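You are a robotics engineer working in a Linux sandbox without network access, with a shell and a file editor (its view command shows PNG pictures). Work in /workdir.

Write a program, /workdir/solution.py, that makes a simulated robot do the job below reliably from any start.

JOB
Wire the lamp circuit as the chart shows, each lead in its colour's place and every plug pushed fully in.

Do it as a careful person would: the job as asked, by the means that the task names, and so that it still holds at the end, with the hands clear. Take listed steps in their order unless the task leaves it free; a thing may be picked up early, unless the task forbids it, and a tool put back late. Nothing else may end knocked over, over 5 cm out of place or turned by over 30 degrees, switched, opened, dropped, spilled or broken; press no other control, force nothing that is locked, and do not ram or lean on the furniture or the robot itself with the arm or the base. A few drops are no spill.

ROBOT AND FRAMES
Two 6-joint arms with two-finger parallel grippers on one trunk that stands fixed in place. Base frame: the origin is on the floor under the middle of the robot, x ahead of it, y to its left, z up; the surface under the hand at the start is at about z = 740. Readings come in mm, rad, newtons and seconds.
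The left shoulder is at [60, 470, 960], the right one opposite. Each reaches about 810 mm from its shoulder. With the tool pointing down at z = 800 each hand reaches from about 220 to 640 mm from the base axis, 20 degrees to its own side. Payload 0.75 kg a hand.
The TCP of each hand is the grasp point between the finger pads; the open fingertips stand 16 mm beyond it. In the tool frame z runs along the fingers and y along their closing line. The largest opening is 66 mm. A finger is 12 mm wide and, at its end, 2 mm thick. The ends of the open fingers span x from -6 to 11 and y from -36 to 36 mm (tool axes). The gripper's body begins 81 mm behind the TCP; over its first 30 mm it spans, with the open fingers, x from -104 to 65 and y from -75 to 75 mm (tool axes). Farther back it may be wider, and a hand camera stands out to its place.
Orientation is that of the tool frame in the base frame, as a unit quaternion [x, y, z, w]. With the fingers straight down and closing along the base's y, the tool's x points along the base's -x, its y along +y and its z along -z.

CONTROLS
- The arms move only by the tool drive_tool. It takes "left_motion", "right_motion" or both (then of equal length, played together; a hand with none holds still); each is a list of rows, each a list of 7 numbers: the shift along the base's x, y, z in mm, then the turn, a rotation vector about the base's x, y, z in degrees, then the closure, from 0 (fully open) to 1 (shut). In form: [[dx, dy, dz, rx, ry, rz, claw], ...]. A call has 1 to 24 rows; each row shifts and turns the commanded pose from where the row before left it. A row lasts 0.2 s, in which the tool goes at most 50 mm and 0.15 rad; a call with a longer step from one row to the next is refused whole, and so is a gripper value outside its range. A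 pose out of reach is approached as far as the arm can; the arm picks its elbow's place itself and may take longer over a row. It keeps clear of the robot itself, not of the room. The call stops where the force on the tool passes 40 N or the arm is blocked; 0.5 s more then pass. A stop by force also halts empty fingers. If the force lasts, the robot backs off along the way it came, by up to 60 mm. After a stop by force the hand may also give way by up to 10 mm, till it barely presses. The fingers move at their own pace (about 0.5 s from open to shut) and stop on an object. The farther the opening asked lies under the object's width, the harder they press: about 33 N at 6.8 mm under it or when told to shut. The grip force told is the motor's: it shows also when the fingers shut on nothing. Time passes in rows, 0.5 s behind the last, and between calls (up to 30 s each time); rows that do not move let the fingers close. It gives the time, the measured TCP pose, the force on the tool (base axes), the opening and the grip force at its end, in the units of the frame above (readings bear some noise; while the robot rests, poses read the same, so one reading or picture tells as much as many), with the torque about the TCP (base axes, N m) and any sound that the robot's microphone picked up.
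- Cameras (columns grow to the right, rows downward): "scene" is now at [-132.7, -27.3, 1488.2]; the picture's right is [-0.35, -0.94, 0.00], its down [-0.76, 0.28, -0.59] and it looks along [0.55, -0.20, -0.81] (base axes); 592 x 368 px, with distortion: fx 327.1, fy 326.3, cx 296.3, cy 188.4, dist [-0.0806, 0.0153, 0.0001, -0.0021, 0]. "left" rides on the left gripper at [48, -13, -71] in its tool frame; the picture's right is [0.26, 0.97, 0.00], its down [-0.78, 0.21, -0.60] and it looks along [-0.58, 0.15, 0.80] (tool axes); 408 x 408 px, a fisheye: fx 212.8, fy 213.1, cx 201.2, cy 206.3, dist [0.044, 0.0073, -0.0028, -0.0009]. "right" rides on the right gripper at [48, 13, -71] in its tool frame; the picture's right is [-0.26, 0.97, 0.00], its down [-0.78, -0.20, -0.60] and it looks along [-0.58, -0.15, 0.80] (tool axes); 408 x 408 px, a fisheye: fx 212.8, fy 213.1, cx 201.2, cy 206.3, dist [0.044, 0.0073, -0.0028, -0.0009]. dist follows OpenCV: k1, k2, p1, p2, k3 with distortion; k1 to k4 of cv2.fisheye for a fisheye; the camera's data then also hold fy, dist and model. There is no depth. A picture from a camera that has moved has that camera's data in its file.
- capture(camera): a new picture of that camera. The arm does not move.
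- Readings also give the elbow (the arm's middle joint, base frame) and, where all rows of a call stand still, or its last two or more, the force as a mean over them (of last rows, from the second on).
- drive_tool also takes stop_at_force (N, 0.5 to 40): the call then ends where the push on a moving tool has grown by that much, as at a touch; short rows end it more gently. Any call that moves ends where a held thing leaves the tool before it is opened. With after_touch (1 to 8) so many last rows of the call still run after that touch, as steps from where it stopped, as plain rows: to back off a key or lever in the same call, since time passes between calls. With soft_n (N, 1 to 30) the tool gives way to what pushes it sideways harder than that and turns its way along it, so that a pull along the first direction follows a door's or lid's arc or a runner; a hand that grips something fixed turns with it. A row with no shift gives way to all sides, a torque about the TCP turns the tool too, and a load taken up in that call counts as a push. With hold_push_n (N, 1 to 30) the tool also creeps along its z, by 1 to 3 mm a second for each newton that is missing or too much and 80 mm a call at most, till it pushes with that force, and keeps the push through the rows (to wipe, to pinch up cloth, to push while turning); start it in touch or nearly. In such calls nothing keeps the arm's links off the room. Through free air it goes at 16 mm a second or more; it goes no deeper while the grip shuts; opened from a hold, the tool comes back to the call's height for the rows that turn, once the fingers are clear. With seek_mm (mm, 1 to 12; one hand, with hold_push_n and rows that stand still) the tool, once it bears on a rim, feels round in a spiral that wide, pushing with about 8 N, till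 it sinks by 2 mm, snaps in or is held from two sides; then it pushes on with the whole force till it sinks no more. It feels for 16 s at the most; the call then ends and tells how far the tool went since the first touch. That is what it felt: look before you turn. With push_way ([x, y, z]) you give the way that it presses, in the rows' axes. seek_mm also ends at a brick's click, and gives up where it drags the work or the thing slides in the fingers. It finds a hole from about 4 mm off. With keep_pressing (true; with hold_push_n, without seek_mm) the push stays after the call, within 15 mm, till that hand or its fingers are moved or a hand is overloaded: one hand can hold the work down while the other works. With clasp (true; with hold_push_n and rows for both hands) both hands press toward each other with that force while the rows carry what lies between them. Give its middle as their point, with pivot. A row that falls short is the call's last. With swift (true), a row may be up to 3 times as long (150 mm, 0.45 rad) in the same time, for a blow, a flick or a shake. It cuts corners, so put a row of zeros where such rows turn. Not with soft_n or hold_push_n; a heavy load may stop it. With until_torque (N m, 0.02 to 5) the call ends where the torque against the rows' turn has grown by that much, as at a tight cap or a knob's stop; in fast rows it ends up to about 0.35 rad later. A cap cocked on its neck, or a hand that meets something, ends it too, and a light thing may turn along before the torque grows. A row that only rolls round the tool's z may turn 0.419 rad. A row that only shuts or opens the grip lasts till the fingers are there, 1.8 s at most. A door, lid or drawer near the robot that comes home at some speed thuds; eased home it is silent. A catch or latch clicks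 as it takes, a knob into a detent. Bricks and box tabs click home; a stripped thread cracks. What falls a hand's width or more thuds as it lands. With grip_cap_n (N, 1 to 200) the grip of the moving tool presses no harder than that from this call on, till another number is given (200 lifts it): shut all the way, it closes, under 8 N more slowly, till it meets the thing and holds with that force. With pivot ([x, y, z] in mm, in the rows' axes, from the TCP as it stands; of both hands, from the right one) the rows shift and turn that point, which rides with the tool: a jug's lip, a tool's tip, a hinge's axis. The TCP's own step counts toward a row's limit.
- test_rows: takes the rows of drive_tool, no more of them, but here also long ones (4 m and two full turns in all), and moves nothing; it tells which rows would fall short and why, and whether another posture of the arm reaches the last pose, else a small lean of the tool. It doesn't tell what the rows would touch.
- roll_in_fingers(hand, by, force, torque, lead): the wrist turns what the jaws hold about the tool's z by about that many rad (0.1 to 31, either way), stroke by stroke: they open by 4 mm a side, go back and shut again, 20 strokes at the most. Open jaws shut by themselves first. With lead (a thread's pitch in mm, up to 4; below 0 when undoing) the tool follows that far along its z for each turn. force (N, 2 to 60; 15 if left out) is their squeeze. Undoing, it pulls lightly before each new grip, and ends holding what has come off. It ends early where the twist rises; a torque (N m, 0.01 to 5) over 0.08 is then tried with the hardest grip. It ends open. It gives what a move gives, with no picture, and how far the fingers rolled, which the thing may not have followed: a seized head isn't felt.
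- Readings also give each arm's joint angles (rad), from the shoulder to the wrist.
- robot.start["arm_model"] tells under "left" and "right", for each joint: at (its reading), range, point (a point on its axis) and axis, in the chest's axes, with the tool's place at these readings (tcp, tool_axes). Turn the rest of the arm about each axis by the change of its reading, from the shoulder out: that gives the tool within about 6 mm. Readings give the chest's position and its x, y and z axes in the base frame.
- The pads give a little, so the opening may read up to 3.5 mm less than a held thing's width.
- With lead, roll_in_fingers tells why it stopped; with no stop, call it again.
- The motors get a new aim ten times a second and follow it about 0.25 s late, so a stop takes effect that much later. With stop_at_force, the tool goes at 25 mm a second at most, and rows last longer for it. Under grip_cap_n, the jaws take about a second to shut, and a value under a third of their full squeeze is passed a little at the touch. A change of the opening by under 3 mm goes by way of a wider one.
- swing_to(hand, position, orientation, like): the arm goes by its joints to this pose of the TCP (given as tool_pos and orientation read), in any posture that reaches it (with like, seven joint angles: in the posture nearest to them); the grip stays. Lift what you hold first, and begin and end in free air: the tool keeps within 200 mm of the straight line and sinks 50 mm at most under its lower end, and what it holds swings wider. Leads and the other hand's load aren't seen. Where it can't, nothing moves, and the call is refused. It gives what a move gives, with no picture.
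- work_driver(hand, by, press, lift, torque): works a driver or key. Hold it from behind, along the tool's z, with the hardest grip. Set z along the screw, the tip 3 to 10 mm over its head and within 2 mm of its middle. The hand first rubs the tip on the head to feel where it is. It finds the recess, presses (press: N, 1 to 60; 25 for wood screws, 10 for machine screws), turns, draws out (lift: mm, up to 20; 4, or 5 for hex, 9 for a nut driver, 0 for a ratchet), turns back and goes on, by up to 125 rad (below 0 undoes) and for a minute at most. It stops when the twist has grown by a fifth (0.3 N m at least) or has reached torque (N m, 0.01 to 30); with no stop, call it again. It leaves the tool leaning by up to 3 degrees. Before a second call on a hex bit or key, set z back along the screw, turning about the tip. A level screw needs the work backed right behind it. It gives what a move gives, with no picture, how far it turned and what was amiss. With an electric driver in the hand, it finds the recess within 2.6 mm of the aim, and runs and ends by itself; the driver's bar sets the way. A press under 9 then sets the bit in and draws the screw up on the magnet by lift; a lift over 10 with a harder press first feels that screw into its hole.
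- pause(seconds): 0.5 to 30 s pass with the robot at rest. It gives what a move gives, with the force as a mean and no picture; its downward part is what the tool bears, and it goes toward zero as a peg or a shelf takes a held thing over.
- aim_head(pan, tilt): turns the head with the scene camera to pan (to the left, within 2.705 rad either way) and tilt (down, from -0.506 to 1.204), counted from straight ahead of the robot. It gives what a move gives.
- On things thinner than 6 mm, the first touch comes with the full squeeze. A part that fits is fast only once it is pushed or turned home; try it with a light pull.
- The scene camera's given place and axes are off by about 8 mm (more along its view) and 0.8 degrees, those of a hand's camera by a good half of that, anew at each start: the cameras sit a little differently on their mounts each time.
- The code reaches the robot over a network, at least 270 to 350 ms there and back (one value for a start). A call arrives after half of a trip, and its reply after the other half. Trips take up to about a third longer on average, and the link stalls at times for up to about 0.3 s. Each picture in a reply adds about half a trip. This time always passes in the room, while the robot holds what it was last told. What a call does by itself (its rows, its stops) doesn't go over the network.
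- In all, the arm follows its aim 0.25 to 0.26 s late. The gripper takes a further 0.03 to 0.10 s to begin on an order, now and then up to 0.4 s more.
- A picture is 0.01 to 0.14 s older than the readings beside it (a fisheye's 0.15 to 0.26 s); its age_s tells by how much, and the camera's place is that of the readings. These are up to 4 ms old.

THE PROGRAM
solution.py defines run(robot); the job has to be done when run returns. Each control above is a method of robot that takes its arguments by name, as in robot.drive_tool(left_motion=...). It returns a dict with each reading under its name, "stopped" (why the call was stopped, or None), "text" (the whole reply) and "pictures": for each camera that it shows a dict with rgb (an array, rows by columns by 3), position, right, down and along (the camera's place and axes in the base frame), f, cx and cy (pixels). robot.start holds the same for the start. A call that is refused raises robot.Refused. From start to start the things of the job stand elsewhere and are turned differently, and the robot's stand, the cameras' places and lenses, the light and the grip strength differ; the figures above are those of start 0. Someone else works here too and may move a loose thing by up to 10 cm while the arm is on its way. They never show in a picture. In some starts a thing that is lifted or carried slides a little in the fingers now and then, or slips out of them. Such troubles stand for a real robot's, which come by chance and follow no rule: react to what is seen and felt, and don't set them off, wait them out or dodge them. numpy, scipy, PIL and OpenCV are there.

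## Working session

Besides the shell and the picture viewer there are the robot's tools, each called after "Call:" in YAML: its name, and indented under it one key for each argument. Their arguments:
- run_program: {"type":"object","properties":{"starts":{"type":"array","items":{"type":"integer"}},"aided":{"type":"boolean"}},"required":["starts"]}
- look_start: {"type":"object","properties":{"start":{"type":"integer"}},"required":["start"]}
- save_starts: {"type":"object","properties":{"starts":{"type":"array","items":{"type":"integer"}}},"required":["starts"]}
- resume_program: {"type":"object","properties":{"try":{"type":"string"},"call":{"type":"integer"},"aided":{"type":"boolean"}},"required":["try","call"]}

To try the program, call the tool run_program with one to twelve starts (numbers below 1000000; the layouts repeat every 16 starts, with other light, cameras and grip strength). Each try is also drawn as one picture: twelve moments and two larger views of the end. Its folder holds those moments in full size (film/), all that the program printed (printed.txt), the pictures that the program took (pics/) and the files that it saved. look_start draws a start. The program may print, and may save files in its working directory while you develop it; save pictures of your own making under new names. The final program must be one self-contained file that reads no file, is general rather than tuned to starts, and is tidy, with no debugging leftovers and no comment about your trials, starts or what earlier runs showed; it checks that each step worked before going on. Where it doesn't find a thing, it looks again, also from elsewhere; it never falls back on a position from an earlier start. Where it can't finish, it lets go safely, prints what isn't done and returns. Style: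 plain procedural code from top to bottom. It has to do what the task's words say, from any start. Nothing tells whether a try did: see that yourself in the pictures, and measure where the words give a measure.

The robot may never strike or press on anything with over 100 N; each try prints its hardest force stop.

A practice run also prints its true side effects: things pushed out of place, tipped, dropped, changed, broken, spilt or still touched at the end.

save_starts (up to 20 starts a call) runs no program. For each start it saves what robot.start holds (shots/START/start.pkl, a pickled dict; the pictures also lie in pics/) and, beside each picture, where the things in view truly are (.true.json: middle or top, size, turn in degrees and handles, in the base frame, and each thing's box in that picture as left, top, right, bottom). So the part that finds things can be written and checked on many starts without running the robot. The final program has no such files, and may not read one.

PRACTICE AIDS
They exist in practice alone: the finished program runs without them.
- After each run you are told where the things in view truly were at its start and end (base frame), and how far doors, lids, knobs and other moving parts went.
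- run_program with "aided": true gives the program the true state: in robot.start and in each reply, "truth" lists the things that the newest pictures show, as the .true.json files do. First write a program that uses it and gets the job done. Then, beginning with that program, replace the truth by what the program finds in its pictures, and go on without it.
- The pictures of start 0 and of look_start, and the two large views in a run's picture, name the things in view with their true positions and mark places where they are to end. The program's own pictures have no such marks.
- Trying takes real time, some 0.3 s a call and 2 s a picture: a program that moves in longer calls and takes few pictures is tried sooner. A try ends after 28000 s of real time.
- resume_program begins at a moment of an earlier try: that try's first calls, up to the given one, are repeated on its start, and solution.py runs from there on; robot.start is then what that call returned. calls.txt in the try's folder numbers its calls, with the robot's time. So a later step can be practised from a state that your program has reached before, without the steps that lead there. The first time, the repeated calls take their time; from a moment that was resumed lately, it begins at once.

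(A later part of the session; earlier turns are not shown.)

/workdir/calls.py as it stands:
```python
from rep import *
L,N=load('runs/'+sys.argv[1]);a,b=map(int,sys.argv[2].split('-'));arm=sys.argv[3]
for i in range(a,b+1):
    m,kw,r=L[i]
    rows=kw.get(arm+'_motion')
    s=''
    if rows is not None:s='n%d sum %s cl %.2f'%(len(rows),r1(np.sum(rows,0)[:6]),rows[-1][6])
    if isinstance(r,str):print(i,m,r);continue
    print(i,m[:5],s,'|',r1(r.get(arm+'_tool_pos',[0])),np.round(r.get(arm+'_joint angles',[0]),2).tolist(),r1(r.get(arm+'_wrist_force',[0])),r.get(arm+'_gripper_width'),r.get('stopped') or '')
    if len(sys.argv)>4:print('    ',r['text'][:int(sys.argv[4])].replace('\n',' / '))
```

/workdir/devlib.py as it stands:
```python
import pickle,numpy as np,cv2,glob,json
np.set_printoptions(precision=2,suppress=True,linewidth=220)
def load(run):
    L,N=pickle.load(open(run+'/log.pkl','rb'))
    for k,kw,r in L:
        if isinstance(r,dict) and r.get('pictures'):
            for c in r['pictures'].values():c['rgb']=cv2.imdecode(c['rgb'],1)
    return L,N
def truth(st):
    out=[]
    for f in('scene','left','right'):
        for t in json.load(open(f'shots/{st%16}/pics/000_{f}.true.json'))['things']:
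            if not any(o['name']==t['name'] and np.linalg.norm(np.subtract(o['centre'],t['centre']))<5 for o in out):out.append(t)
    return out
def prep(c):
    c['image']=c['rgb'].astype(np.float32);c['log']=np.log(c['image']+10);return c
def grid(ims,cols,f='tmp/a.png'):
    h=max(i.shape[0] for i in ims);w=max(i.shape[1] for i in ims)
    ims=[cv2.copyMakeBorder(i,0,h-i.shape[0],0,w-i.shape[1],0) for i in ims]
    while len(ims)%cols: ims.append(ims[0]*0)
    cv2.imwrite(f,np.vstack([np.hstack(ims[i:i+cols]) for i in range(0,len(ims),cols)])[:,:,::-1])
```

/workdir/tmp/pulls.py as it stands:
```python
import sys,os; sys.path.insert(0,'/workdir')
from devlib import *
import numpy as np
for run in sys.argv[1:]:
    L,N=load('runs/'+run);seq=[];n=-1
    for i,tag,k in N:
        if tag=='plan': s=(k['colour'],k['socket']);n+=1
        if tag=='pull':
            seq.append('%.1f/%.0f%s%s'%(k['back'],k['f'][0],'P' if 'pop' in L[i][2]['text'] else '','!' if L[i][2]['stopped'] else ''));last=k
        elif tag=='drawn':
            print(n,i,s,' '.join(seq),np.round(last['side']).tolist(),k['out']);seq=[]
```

```bash
cd /workdir; sed -n 900,1425p sol.py
```

```text
def bare_table(w, view):
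    """The view without the boxes and the plugs that are in them."""
    mask = view.mask.copy()
    for box in range(4):
        cover(mask, view.camera, view.eye, carry(box_pose(w, box), box_corners(box, 5)))
    for socket in w.seated:
        cover(mask, view.camera, view.eye, carry(socket_pose(w.state, socket), solid([(0, 9, 4), (45, 9, 4)])[::2]))
    return SimpleNamespace(camera=view.camera, eye=view.eye, mask=mask)


def view_point(w, arm, point, distance, wishes, width):
    """Bring a point into view between the fingers, at the first (heading, tilt) that suits the arm."""
    ray = np.array([0, 0, 16]) - arm.mount[:3, 3]
    spot = arm.mount[:3, 3] + ray * distance / np.linalg.norm(ray)
    goals = [pose(point, hand_axes(*wish)) @ pose(-spot) for wish in wishes]
    costs = [rank + strain(w, arm, goal, width) + 1000 * (clearance(w, goal, width) < 25) for rank, goal in enumerate(goals)]
    if min(costs) > 100:
        return None
    cross_to(w, arm, goals[np.argmin(costs)], closure=closure_for(width), rest=1)
    return look(w, arm)


def overview(w, with_chart):
    """A picture of the table from the head, the boxes' middles in it and what the chart shows; None if they aren't made out."""
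    for pan, tilt in ((0, 0.85), (0.2, 0.95), (-0.2, 0.75), (0.1, 0.6)):
        w.robot.aim_head(pan=pan, tilt=tilt)
        camera = picture(w, "scene")
        middles = find_boxes(camera)
        chart = read_chart(camera, middles) if with_chart and middles is not None else None
        if chart or middles is not None and not with_chart:
            return SimpleNamespace(camera=camera, middles=middles, chart=chart)
    return None


def survey(w):
    """The table as the head sees it with the arms out of the way; follows boxes that have been moved."""
    take_turn(w, None)
    seen = overview(w, False)
    if seen is None:
        return None
    camera, middles = seen.camera, seen.middles
    boxes = w.state[48:].reshape(4, 3)[:, :2]
    offset = np.median(boxes - middles, 0)
    for box, moved in enumerate(middles + offset - boxes):
        if np.linalg.norm(moved) > 15:
            boxes[box] += moved
            loosen_box(w, box, 5, 0.1)
    mask = np.ones(camera["image"].shape[:2], np.float32)
    return bare_table(w, SimpleNamespace(camera=camera, eye=shifted(given_eye(camera), np.r_[offset, 0]), mask=mask))


def sticks_out(w, scene, socket):
    """Whether the head sees a plug of the chart's colour stand out from a socket."""
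    colour = w.chart[socket]
    lengths = np.arange(-46, -30 if colour == "black" else -6, 2)
    grid = carry(socket_pose(w.state, socket), table_grid(lengths, np.arange(-42, 43), 0))
    tint = sample(wood_tint(scene, BARE_WOOD), pixels(scene.camera, scene.eye, grid))
    profile = gaussian_filter1d((-tint.mean(2) if colour == "black" else likeness(tint, colour)).mean(0), 1.5)
    return (profile[10:-10] - np.maximum(profile[:-20], profile[20:])).max() > 0.1


def learn_mount(w, arm):
    """Find where the hand's camera truly sits, over the table where the fingers stand out against the wood."""
    fits = []
    for x, y in ((310, 170), (300, 60), (320, 280)):
        cross_to(w, arm, pose([x, y * arm.side, 810], hand_axes(0, 0)), closure=0, rest=1)
        views = [(picture(w, arm.name), arm.width)]
        drive(w, arm, [], closure=closure_for(OPENING), rest=3)
        views.append((picture(w, arm.name), arm.width))
        fits += [fit_mount(arm.mount, views, shift) for shift in mount_guesses(arm.mount, views)]
        mount, share = max(fits, key=lambda fit: fit[1])
        if share > 0.74:
            break
    arm.mount = mount
    return share > 0.56


def learn_arm(w, arm):
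    """Look at the sockets from several postures, till the arm's errors are known."""
    inward = -arm.side
    red, outer, across = ((1, 0), (0, 0), (2, 0)) if arm.side > 0 else ((2, 0), (3, 1), (1, 1))
    for distance in (230, 200, 260):
        wishes = [(inward * heading, tilt) for heading, tilt in ((0, 25), (20, 25), (0, 10), (35, 30))]
        view = view_point(w, arm, socket_pose(w.state, red)[:3, 3], distance, wishes, 66)
        if view and red in view.seen:
            break
    else:
        return False
    for socket, distance, heading, tilt in ((red, 160, 25, 15), (outer, 220, -20, 10), (outer, 160, 10, 28), (across, 200, 20, 30)):
        wishes = [(inward * heading, tilt), (inward * heading, 15), (inward * 15, 20), (inward * 35, 30)]
        view_point(w, arm, socket_pose(w.state, socket)[:3, 3], distance, wishes, 66)
    return True


def over(plug, grip, height):
    """Tool pose on the way down to a grip."""
    return level(plug) @ pose([-0.2 * height, 0, height]) @ grip


def hover(w, arm, plug, grip):
    goal, closure = over(plug, grip, 48), closure_for(opening_at(-grip[0, 3]))
    if near(goal, tool(arm), 50, 1.0):
        return travel(w, arm, [over(plug, grip, 64), goal], closure=closure, rest=1)
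    return cross_to(w, arm, goal, closure=closure, rest=1)


def pick(w, arm, colour, plug, grip, strict):
    """From over a plug, go down looking at it and shut the fingers; tells whether they shut on something."""
    target = tool(arm)[:3, 3]
    for height, gain in ((28, 1), (15, 0.8), (6, 0.6), (-1, 0.6)):
        target, last = over(plug, grip, height)[:3, 3], target
        advance(w, arm, target - last + gain * (last - tool(arm)[:3, 3]), step=12, closure=closure_for(opening_at(-grip[0, 3])))
        if height < 10 and tool(arm)[2, 3] > target[2] + 7:
            return False
        if height == 15:
            view, free_force = look(w, arm), arm.force[2]
            plug, share = best_fit(view, view.eye, colour, [level(plug)], LYING_SPREAD)
            if share < 0.35 or strict and crowding(view, colour, plug)[0] > 2 * CROWDED:
                return False
            overlaid = taken_up(view, colour, plug, [(-26, 8, 6)])[0] > CROWDED
    for _ in range(2):
        if arm.force[2] < free_force + 3:
            advance(w, arm, -2.5 * UP)
    arm.held = arm.taken = centred(np.linalg.inv(tool(arm)) @ level(plug))
    shut(w, arm)
    gripped = holds(arm) if strict else 1.5 < arm.width < 14.5
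    if gripped and overlaid:
        draw_back(w, arm, plug)
    return gripped


def draw_back(w, arm, plug):
    """Pull a plug out from under another lead, so that lifting it doesn't take that one along."""
    for length in (30, 20, 10):
        goal = shifted(tool(arm), 8 * UP - length * level(plug)[:3, 0])
        if strain(w, arm, goal) < 100:
            travel(w, arm, [goal], step=10)
            return


def shut(w, arm):
    if not drive(w, arm, [], closure=1, rest=4):
        drive(w, arm, [], rest=4)


def holds(arm):
    return 9 < arm.width < 13


def centred(held):
    """A plug's pose in the tool frame once the fingers have shut on it."""
    pitch = np.arctan2(held[2, 0], -held[0, 0])
    return pose(middle(held) * [1, 0, 1], turn([0, np.pi + pitch, 0])) @ pose([30, 0, 0])


def release(w, arm):
    drive(w, arm, [], closure=closure_for(OPENING), rest=3)
    arm.held = None
    # The robot drops the command of a hand that it finds blocked, and doesn't always say so.
    if np.linalg.norm(gap(arm.aim, arm.read)[:3]) > 45:
        arm.aim = chain(arm, arm.q + SAG)[0]


def let_go(w, arm):
    release(w, arm)
    travel(w, arm, [shifted(tool(arm), [-12, 0, 48])], rest=1)


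def put_down(w, arm, place):
    """Carry what the hand holds low over the table and lay it down."""
    goal = place @ np.linalg.inv(arm.held)
    z = max(tool(arm)[2, 3], goal[2, 3] + 14)
    if arm.width > 1.5 and travel(w, arm, [raised(tool(arm), z), raised(goal, z)], step=15):
        for height in (7, 0, 0):
            if tool(arm)[2, 3] > goal[2, 3] + height + 2:
                advance(w, arm, goal[:3, 3] + UP * height - tool(arm)[:3, 3], step=10)


def tip(arm):
    return (tool(arm) @ arm.held)[:3, 3]


def see_held(arm, view, colour):
    """How the plug sits in the fingers, even if it has slid or tipped since it was taken; None if it isn't made out."""
    held, share = best_fit(view, arm.mount, colour, [arm.taken], HELD_SPREAD)
    if share > 0.35 and near(held, arm.taken, 10, 0.11):
        return held
    guesses = [arm.taken @ pose([slide - 34, 0, 0], turn([0, tipped, 0])) @ pose([34, 0, 0])
               for slide in (-6, 0, 6) for tipped in (-0.5, -0.25, 0)]
    held, share = best_fit(view, arm.mount, colour, guesses + [centred(held)], HELD_SPREAD)
    arm.taken = centred(held)
    return held if share > 0.5 else None


def mouth_pose(w, arm, socket, roll):
    """Tool pose with the pin at the socket's mouth, and the line of sight to it then."""
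    frame = socket_pose(w.state, socket)
    goal = frame @ roll @ np.linalg.inv(arm.held)
    sight = goal[:3, :3] @ (arm.held[:3, 3] - arm.mount[:3, 3])
    return goal, sight / (sight @ frame[:3, 0])


def on_approach(sight, before):
    """Shift from the mouth to the way in, so far before it: in line of sight at last, and lower before that."""
    shift = -sight * before
    shift[2] = min(shift[2], 2 + 0.15 * before, 9) if before > 0 else shift[2]
    return shift


def side_step(w, arm, view, socket, roll, widest):
    """The shift across the way in from which the fingers hide least of the ring."""
    frame, (goal, sight) = socket_pose(w.state, socket), mouth_pose(w, arm, socket, roll)
    ring, costs = carry(frame, solid([(0, 5, 5), (0, 9, 9)])), {}
    for step in range(-widest, widest + 1, 2):
        eye = shifted(goal, on_approach(sight, 35) + frame[:3, 1] * step) @ arm.mount
        costs[step] = 0.015 * abs(step) - sample(view.free, pixels(view.camera, eye, ring)[None]).mean()
    return frame[:3, 1] * min(costs, key=costs.get)


def stage(w, arm, job, widest):
    """Line the plug up before its socket, with both in sight; gives the turn about the pin and the side step."""
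    step = np.zeros(3)
    for attempt in range(4):
        cost, roll = best_roll(w, arm, job.socket, np.linalg.inv(arm.held))
        if cost > 100:
            return None
        goal, sight = mouth_pose(w, arm, job.socket, roll)
        goal = shifted(goal, on_approach(sight, 70) + UP * 8 + step)
        if near(goal, tool(arm), 90, 1.0) and tool(arm)[2, 3] > 780:
            travel(w, arm, [shifted(goal, [-12, 0, 6]), goal], rest=1)
        else:
            cross_to(w, arm, goal, rest=1)
        view = look(w, arm)
        held = see_held(arm, view, job.colour) if holds(arm) else None
        if held is None:
            return None
        arm.held = held
        step = side_step(w, arm, view, job.socket, roll, widest)
        askew = np.linalg.norm(np.cross((tool(arm) @ held)[:3, 0], socket_pose(w.state, job.socket)[:3, 0]))
        if askew < 0.055 and (job.socket in view.seen or attempt > 1):
            break
        if job.socket not in view.seen and attempt > 0:
            loosen_box(w, job.socket[0], 2.5, 0.02)
    return roll, step


def run_up(w, arm, job, roll, step, aside):
    """Lead the pin to the mouth in ever shorter steps; gives how far left and up of the estimate it arrived."""
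    target = tip(arm)
    for before, gain, across in ((50, 1, 1), (35, 1, 1), (24, 1, 0.55), (14, 0.8, 0.1), (8, 0.6, 0), (3, 0.5, 0), (-2, 0.4, 0)):
        frame, sight = socket_pose(w.state, job.socket), mouth_pose(w, arm, job.socket, roll)[1]
        target, last = carry(frame, np.r_[0, aside + PIN_DROOP]) + on_approach(sight, before) + step * across, target
        advance(w, arm, target - last + gain * (last - tip(arm)), step=10)
        if not holds(arm):
            return None
        if 5 < before < 40:
            view = look(w, arm)
            held = see_held(arm, view, job.colour)
            if held is None or before < 30 and job.socket not in w.sighted:
                return None
            if np.linalg.norm(np.subtract(*pixels(view.camera, arm.mount, np.array([held[:3, 3], arm.held[:3, 3]])))) > 3:
                arm.held = held
    off = tip(arm) - frame[:3, 3]
    return ((off - sight * (off @ frame[:3, 0])) @ frame[:3, :3])[1:]


def lead_to(arm, goal, force):
    """The joints' way to a pose, and as far beyond it as makes the held pin press with this force."""
    q = joints_for(arm, goal, arm.q, arm.errors)
    q = arm.q if q is None else q
    wrench = np.r_[force, np.cross(goal[:3, :3] @ arm.held[:3, 3], force)]
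    return q - arm.q + chain(arm, q)[1].T @ wrench / STIFFNESS


def push_home(w, arm, socket, limit):
    """Push the lined-up plug along its axis, letting the socket guide it, till it snaps home; tells whether the pin went in."""
    frame, free, rest = socket_pose(w.state, socket), arm.lag.copy(), arm.force
    start, axis, felt = tool(arm), frame[:3, 0], 0.0
    depth = (tip(arm) - frame[:3, 3]) @ axis
    went_in, w.snapped = socket in w.seated, False
    for _ in range(14):
        moved = tool(arm)[:3, 3] - start[:3, 3]
        force = axis * min(felt + (3 if went_in or depth > 7 else 0.5), limit)
        lead = lead_to(arm, shifted(start, 0.7 * moved + axis * (0.3 * moved @ axis + 4)), force)
        share = min(1, MOST_LEAD / np.abs(lead + free).max())
        done = drive(w, arm, [chain(arm, arm.q + free + share * lead)[0]], step=6)
        gained = (tip(arm) - frame[:3, 3]) @ axis - depth
        depth, felt = depth + gained, max(0, (rest - arm.force) @ axis)
        went_in = went_in or depth > 11 or w.snapped
        stuck = (felt > limit or share < 1) and gained < 1.5 if went_in else felt > 7.5
        if w.snapped or stuck or not (done and holds(arm)):
            break
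    drive(w, arm, [chain(arm, arm.q + free)[0]], step=12)
    for box in range(4):
        loosen_box(w, box, *((5, 0.05) if box == socket[0] and went_in else (0.5, 0.004)))
    if went_in:
        w.seated.add(socket)
    if w.snapped:
        w.home.add(socket)
    return went_in


def draw_out(w, arm, socket, friction):
    """Pull the held plug out of its socket again; gives up where more than the arm's friction holds it back to the end."""
    start, axis, back, pull = tool(arm), socket_pose(w.state, socket)[:3, 0], 0.0, 4.0
    for _ in range(14):
        lead = lead_to(arm, shifted(start, -axis * (back + 3)), -axis * pull)
        done = drive(w, arm, [chain(arm, arm.q + arm.sag + lead)[0]], step=6)
        gained = (start[:3, 3] - tool(arm)[:3, 3]) @ axis - back
        back, pull = back + gained, min(pull + (2 if gained < 1.5 else -0.5 * gained), 20)
        if back > 21 or not done:
            break
    if back > 21 and arm.force @ axis < friction + 2.5:
        w.seated.remove(socket)
    drive(w, arm, [chain(arm, arm.q + arm.sag)[0]], step=12)
    loosen_box(w, socket[0], 3, 0.04)
    w.drawn.append(socket)
    return socket not in w.seated


def push_again(w, arm, socket, roll):
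    """Let a plug that is partly in straighten, take it anew and push it on; tells whether the fingers found it."""
    grip = np.linalg.inv(arm.held)
    plug = level(tool(arm) @ arm.held) @ pose([-2, 0, SOCKET_HEIGHT - 6]) @ roll
    release(w, arm)
    view = look(w, arm)
    fit, share = best_fit(view, view.eye, w.chart[socket], [plug @ pose([x, 0, 0]) for x in (-4, 0, 3)], SEATED_SPREAD, False)
    if share > 0.35:
        plug = fit
        sight_seated(w, socket, plug)
    goal = shifted(plug @ grip, -UP)
    if abs(gap(goal, tool(arm))[5]) > 0.035 or np.linalg.norm(gap(goal, tool(arm))[:3]) > 5:
        travel(w, arm, [goal], rest=1)
    for _ in range(2):
        across = (np.linalg.inv(tool(arm)) @ goal)[1, 3]
        if abs(across) > 1:
            advance(w, arm, tool(arm)[:3, 1] * across)
    arm.held = arm.taken = centred(np.linalg.inv(tool(arm)) @ plug)
    shut(w, arm)
    return arm.width > 9 and push_home(w, arm, socket, 23)


def secure(w, arm, socket, roll):
    """Push a plug again till it snaps home, twice at most; tells whether it was still there."""
    return all(socket in w.home or push_again(w, arm, socket, roll) for _ in range(2))


def come_back(w, socket):
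    """Go back to a plug that hasn't snapped home, with the other hand if that suits."""
    grip = grip_pose(*GRIPS[0])
    options = [(*best_roll(w, arm, socket, grip), arm) for arm in w.arms]
    _, roll, arm = min(options, key=lambda option: option[0] + 2 * w.missed.count((socket, option[2].name)))
    w.missed.append((socket, arm.name))
    goal = socket_pose(w.state, socket) @ pose([PIN - 4, 0, 0]) @ roll @ grip
    take_turn(w, arm)
    if cross_to(w, arm, shifted(goal, [-12, 0, 48]), closure=closure_for(OPENING), rest=1):
        travel(w, arm, [goal], step=15, rest=1)
        arm.held = np.linalg.inv(grip)
        if not secure(w, arm, socket, roll):
            w.seated.remove(socket)
        let_go(w, arm)


def likeliest_aside(misses):
    """Where beside the estimate the hole most likely is, after misses at these places."""
    span = np.arange(-40, 41) / 10
    places = np.stack(np.meshgrid(span, span), -1)
    belief = (1 + (places ** 2).sum(2) / 2) ** -2
    for miss in misses:
        belief *= 1 - 0.9 * np.exp(-((places - miss) ** 2).sum(2) ** 2)
    return places.reshape(-1, 2)[cv2.GaussianBlur(belief, (0, 0), 7).argmax()]


def insert(w, arm, job):
    """Put the held plug into its socket; where it won't snap home, draw it out and begin anew."""
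    socket, misses, w.sighted = job.socket, [], set()
    for widest in (12, 6, 2, 10, 6, 0, 16, 4):
        way, aside = stage(w, arm, job, widest), likeliest_aside(misses)
        arrived = None if way is None else run_up(w, arm, job, *way, aside)
        if arrived is None:
            return
        friction = max(-arm.force[0], 4)
        went_in = np.linalg.norm(arrived - aside) < 2.5 and push_home(w, arm, socket, 20)
        if not went_in:
            misses.append(arrived)
            drive(w, arm, [shifted(arm.aim, -socket_pose(w.state, socket)[:3, 0] * 30)])
        elif not secure(w, arm, socket, way[0]) or socket in w.home or w.drawn.count(socket) > 1:
            return
        elif not draw_out(w, arm, socket, friction):
            secure(w, arm, socket, way[0])
            return


def count_near(plugs, plug):
    return sum(np.linalg.norm(middle(other) - middle(plug)) < 25 for other in plugs)


def loose_plugs(w, scene):
    """A job for each empty socket: roughly where its plug lies, or else the next place at which to look for it."""
    boxes, jobs = w.state[48:].reshape(4, 3), []
    area = (222, boxes[:, 0].mean()), (boxes[3, 1] - 220, boxes[0, 1] + 150)
    for colour in COLOURS:
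        sockets = [socket for socket in SOCKETS if w.chart[socket] == colour and socket not in w.seated]
        spots = [(score + 0.3 * (plug[0, 0] > 0.5) - 0.4 * (middle(plug)[0] < 265) - 0.45 * count_near(w.refuted, plug), plug)
                 for plug, score in (spot_plugs(scene, colour, *area) if sockets else [])
                 if middle(plug)[0] < boxes[:, 0].mean() - BOX_DEPTH / 2]
        plugs = [plug for score, plug in sorted(spots, key=lambda spot: -spot[0])[:len(sockets)] if score > 0.45]
        plugs.sort(key=lambda plug: -plug[1, 3])
        if len(plugs) < len(sockets):
            sockets.sort(key=lambda socket: sum(abs(socket_pose(w.state, socket)[1, 3] - plug[1, 3]) for plug in plugs))
        for socket in sockets[len(plugs):]:
            x, y = ((-70, 0), (-130, 60), (-130, -60), (-65, 80), (-65, -80))[w.tries[socket] % 5]
            plugs.append(lying(*carry(socket_pose(w.state, socket), [x, y, 0])[:2], 0))
        jobs += [SimpleNamespace(colour=colour, plug=plug, socket=socket) for plug, socket in zip(plugs, sockets)]
    return jobs


def close_in(w, scene, job, aside):
    """Bring a hand over a job's plug; gives the plug's exact pose and the plan for it, or None."""
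    plug, way = job.plug, plan(w, scene, job, job.plug, np.zeros(len(HANDLES)), aside)
    for _ in range(3):
        arm = way[0] if way else w.arms[int(plug[1, 3] < 0)]
        take_turn(w, arm)
        if way:
            hover(w, arm, plug, way[1])
            view = look(w, arm)
        else:
            view = view_point(w, arm, middle(plug), 200, [(0, 10), (0, -15), (-25 * arm.side, 25)], 66)
        plugs = find_plugs(bare_table(w, view), job.colour) if view else []
        if not count_near(plugs, plug):
            w.refuted.append(plug)
        plug = min(plugs, key=lambda found: np.linalg.norm(middle(found) - middle(plug)), default=None)
        way = plan(w, scene, job, level(plug), crowding(view, job.colour, plug), aside) if plugs else None
        if way is None:
            return None
        if near(over(plug, way[1], 48), tool(way[0]), 16, 0.11):
            return (plug, *way)
    take_turn(w, way[0])
    return (plug, *way) if hover(w, way[0], plug, way[1]) else None


def work_on(w, scene, job, aside):
    """Take a plug to its socket, or aside if that is asked for or needed first."""
    way = close_in(w, scene, job, aside)
    if way is None:
        return
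    plug, arm, grip, place = way
    went_well = pick(w, arm, job.colour, plug, grip, place is None)
    if went_well and place is None:
        insert(w, arm, job)
        went_well = job.socket in w.home
        if job.socket not in w.seated:
            put_down(w, arm, level(plug))
    elif went_well:
        put_down(w, arm, place)
    if not went_well:
        w.missed += [(job.socket, arm.name), (job.socket, -grip[0, 3])]
    let_go(w, arm)


def next_plug(w, scene):
    """Plug in the plug whose cable will be least in the others' way, or first move aside one that it would cover."""
    jobs = scene.jobs = loose_plugs(w, scene)
    hindered = np.array([[hindrance(w, job.socket, other.colour, other.plug) for other in jobs] for job in jobs])
    first = np.argmin(hindered.sum(1) + [0.3 * w.tries[job.socket] for job in jobs])
    moves = [(cost, job) for job, worst in zip(jobs, hindered.max(0))
             if min(worst, hindered[first].max()) > 0.5 and w.cleared.count(job.socket) < 2
             for cost, _ in free_places(w, scene, job, job.plug, HANDLES[0])[:1]]
    if moves:
        job = min(moves, key=lambda move: move[0])[1]
        w.cleared.append(job.socket)
        work_on(w, scene, job, True)
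    else:
        w.tries[jobs[first].socket] += 1
        work_on(w, scene, jobs[first], w.tries[jobs[first].socket] % 3 == 0)


def wire_up(w):
    for arm in w.arms:
        arm.parked = travel(w, arm, [park_pose(arm)])
    seen = overview(w, True)
    if seen is None:
        print("The boxes and their chart were not made out.")
        return
    w.chart = seen.chart
    start_estimate(w, seen.middles)
    for arm in w.arms[::-1]:
        take_turn(w, arm)
        if not (learn_mount(w, arm) and learn_arm(w, arm)):
            print("The %s hand could not be calibrated." % arm.name)
            return
    for _ in range(24):
        scene = survey(w)
        if scene is None:
            break
        if len(w.home) == len(SOCKETS):
            w.seated = {socket for socket in SOCKETS if sticks_out(w, scene, socket)}
            w.home &= w.seated
        short = [socket for socket in w.seated - w.home if w.revisited.count(socket) < 2]
        if short:
            w.revisited.append(short[0])
            come_back(w, short[0])
        elif len(w.seated) < len(SOCKETS):
            next_plug(w, scene)
        else:
            break


def run(robot):
    w = SimpleNamespace(robot=robot, arms=[make_arm(robot.start, name) for name in ("left", "right")], snapped=False,
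                        sighted=set(), seated=set(), home=set(), refuted=[], missed=[], cleared=[], drawn=[],
                        revisited=[], tries=dict.fromkeys(SOCKETS, 0))
    try:
        wire_up(w)
    except robot.Refused as refusal:
        print("The robot refused a call: %s" % refusal)
        for arm in w.arms:
            arm.aim = arm.read
            if arm.held is not None:
                put_down(w, arm, level(shifted(tool(arm) @ arm.held, [-50, 0, 0])))
                let_go(w, arm)
    take_turn(w, None)
    for box, right in sorted(set(SOCKETS) - w.home):
        lack = "the plug was not heard to snap home" if (box, right) in w.seated else "there is no plug"
        print("Not done: %s in the %s socket of the %s." % (lack, ("left", "right")[right], BOXES[box].name))
```

```bash
cd /workdir; cat parts/dev.py; cat res.py; python3 calls.py 025_start153 38-46 left; python3 calls.py 025_start153 160-168 left; ls runs/025_start153
```

```text
import pickle as _pickle, traceback as _tb, time as _time
LOG = []
def _pack(r):
    r = dict(r)
    if r.get('pictures'):
        r['pictures'] = {k: dict(c, rgb=cv2.imencode('.png', c['rgb'])[1]) for k, c in r['pictures'].items()}
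    return r
class _Rec:
    def __init__(s, robot):
        s.r = robot; s.start = robot.start; s.Refused = robot.Refused; LOG.append(('start', {}, _pack(robot.start)))
    def __getattr__(s, name):
        def call(**kw):
            try: r = getattr(s.r, name)(**kw)
            except s.Refused as e:
                LOG.append((name, kw, str(e))); raise
            LOG.append((name, kw, _pack(r))); return r
        return call
NOTES = []
def note(tag, **kw): NOTES.append((len(LOG) - 1, tag, kw))
_run = run
def run(robot):
    t = _time.process_time()
    try: _run(_Rec(robot))
    except Exception: print(_tb.format_exc()[-900:])
    _pickle.dump((LOG, NOTES), open('log.pkl', 'wb')); print('cpu', round(_time.process_time() - t))
from rep import *
for run in sys.argv[1:]:
    try:L,N=pickle.load(open('runs/'+run+'/log.pkl','rb'))
    except Exception as e:print(run,e);continue
    n=-1;out=[];mv=0;x=''
    for i,t,k in N:
        if t=='plan':n+=1;p=(n,i,k['colour'],k['socket']);pk=0;arm='-';seat=0;asd='*'*k['aside']
        if t=='aim':arm=k['arm'][0]
        if t=='poke':pk+=1
        if t=='survey':mv=max(mv,np.linalg.norm(k['moved'],axis=1).max())
        if t=='seat':seat+=1
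        if t in('dropped','refused','retaken'):x+=' [%s@%d]'%(t,i)
        if t=='shut' and k.get('overlaid'):x+=' [overlaid]'
        if t=='result':
            tt=truetip(L,i,*p[2:]);g='' if tt is None or k['result'] not in('in','short','back','back?') or 16.5-tt[0][0]<1.1 else ' gap%.0f'%(16.5-tt[0][0])
            out.append('%d:%d %s%d%d%s%s %s%s%s%s%s'%(p[0],p[1],p[2][:3],*p[3],arm,asd,k['result'],'(%d)'%pk if pk>1 else '','+'*seat,g,x));x=''
    print(run,len(L),'mv%.0f'%mv,'snaps',sum('heard' in r and 'snap' in r['heard'] for m,kw,r in L if isinstance(r,dict)),{r['heard'] for m,kw,r in L if isinstance(r,dict) and 'heard' in r}-{'snap'} or '',' | '.join(out),x)
38 drive n2 sum [1.3, 2.1, -12.5, 0.0, 0.0, 0.0] cl 0.62 | [324.7, 358.9, 771.1] [0.48, 0.24, 0.0, 2.46, -0.38, 0.33, 1.25] [0.7, 0.0, 3.7] 25.0 
39 captu  | [0] [0] [0] None 
40 drive n1 sum [3.0, 2.7, -8.5, 0.0, 0.0, 0.0] cl 0.62 | [324.9, 362.1, 761.9] [0.47, 0.27, 0.0, 2.46, -0.42, 0.3, 1.28] [-0.2, -0.5, 3.2] 25.0 
41 drive n1 sum [3.3, 0.7, -6.4, 0.0, 0.0, 0.0] cl 0.62 | [324.8, 363.9, 757.1] [0.46, 0.29, 0.0, 2.46, -0.43, 0.29, 1.29] [-11.1, 1.9, 19.1] 25.1 
42 drive n4 sum [0, 0, 0, 0, 0, 0] cl 1.00 | [325.3, 364.0, 757.4] [0.46, 0.29, 0.0, 2.46, -0.42, 0.29, 1.28] [0.3, 0.3, -0.2] 25.1 stopped in row 1 (left hand): the force on the tool passed its limit at 40 N (the readings are from after the stop); the commanded pose is now the measured one
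43 drive n4 sum [0, 0, 0, 0, 0, 0] cl 1.00 | [326.1, 364.7, 757.5] [0.46, 0.29, 0.0, 2.46, -0.44, 0.29, 1.3] [1.8, 0.6, 1.7] 11.0 
44 drive n9 sum [-0.5, -50.3, 45.8, -0.1, 0.5, -18.8] cl 1.00 | [328.3, 314.3, 805.2] [0.58, 0.16, 0.0, 2.37, -0.18, 0.47, 0.82] [1.8, -0.9, 2.5] 11.0 
45 captu  | [0] [0] [0] None 
46 drive n3 sum [1.9, -11.1, 8.6, -0.4, -1.7, 0.2] cl 1.00 | [322.9, 305.2, 810.7] [0.62, 0.14, 0.0, 2.37, -0.22, 0.48, 0.9] [-4.3, 2.7, 1.8] 11.0 
160 drive n2 sum [3.1, 0.8, -13.7, 0.0, 0.0, 0.0] cl 0.62 | [307.8, 410.0, 771.2] [0.32, 0.16, 0.0, 2.7, -1.97, 0.12, 2.39] [-3.2, 1.5, 2.2] 24.8 
161 captu  | [0] [0] [0] None 
162 drive n1 sum [6.3, 1.9, -8.6, 0.0, 0.0, 0.0] cl 0.62 | [313.0, 411.9, 763.1] [0.3, 0.21, 0.0, 2.68, -2.23, 0.13, 2.63] [-3.4, 0.8, 2.5] 24.8 
163 drive n1 sum [2.8, 0.4, -7.2, 0.0, 0.0, 0.0] cl 0.62 | [315.3, 412.1, 757.8] [0.3, 0.24, 0.0, 2.68, -2.39, 0.14, 2.79] [-16.3, 3.7, 23.7] 25.1 
164 drive n4 sum [0, 0, 0, 0, 0, 0] cl 1.00 | [316.0, 417.4, 758.1] [0.28, 0.23, 0.0, 2.68, -2.37, 0.15, 2.76] [0.5, -0.3, 0.4] 10.7 stopped in row 1 (left hand): the force on the tool passed its limit at 40 N (the readings are from after the stop); the commanded pose is now the measured one
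165 drive n4 sum [0, 0, 0, 0, 0, 0] cl 1.00 | [316.1, 417.0, 758.2] [0.28, 0.23, 0.0, 2.68, -2.37, 0.14, 2.77] [-0.7, 0.6, -0.8] 10.6 
166 drive n9 sum [12.9, -59.6, 51.1, 0.3, 0.3, -2.1] cl 1.00 | [329.7, 357.6, 810.9] [0.51, 0.06, 0.0, 2.55, -0.62, 0.28, 1.17] [0.3, 0.1, 1.7] 10.6 
167 captu  | [0] [0] [0] None 
168 drive n3 sum [22.1, -6.1, -3.9, 0.0, 0.0, 0.0] cl 1.00 | [346.6, 352.5, 802.8] [0.49, 0.13, 0.0, 2.48, -0.6, 0.28, 1.14] [-4.8, 1.4, 0.5] 10.6 
calls.txt
film
film.png
log.pkl
pics
printed.txt
solution.py
```

```bash
cd /workdir; python3 tmp/pulls.py $(ls runs | grep 025_) | tail -30; grep -n "# DEV" tmp/all.py | wc -l; awk 'length>120' sol.py | wc -l
```

```text
32
15
```

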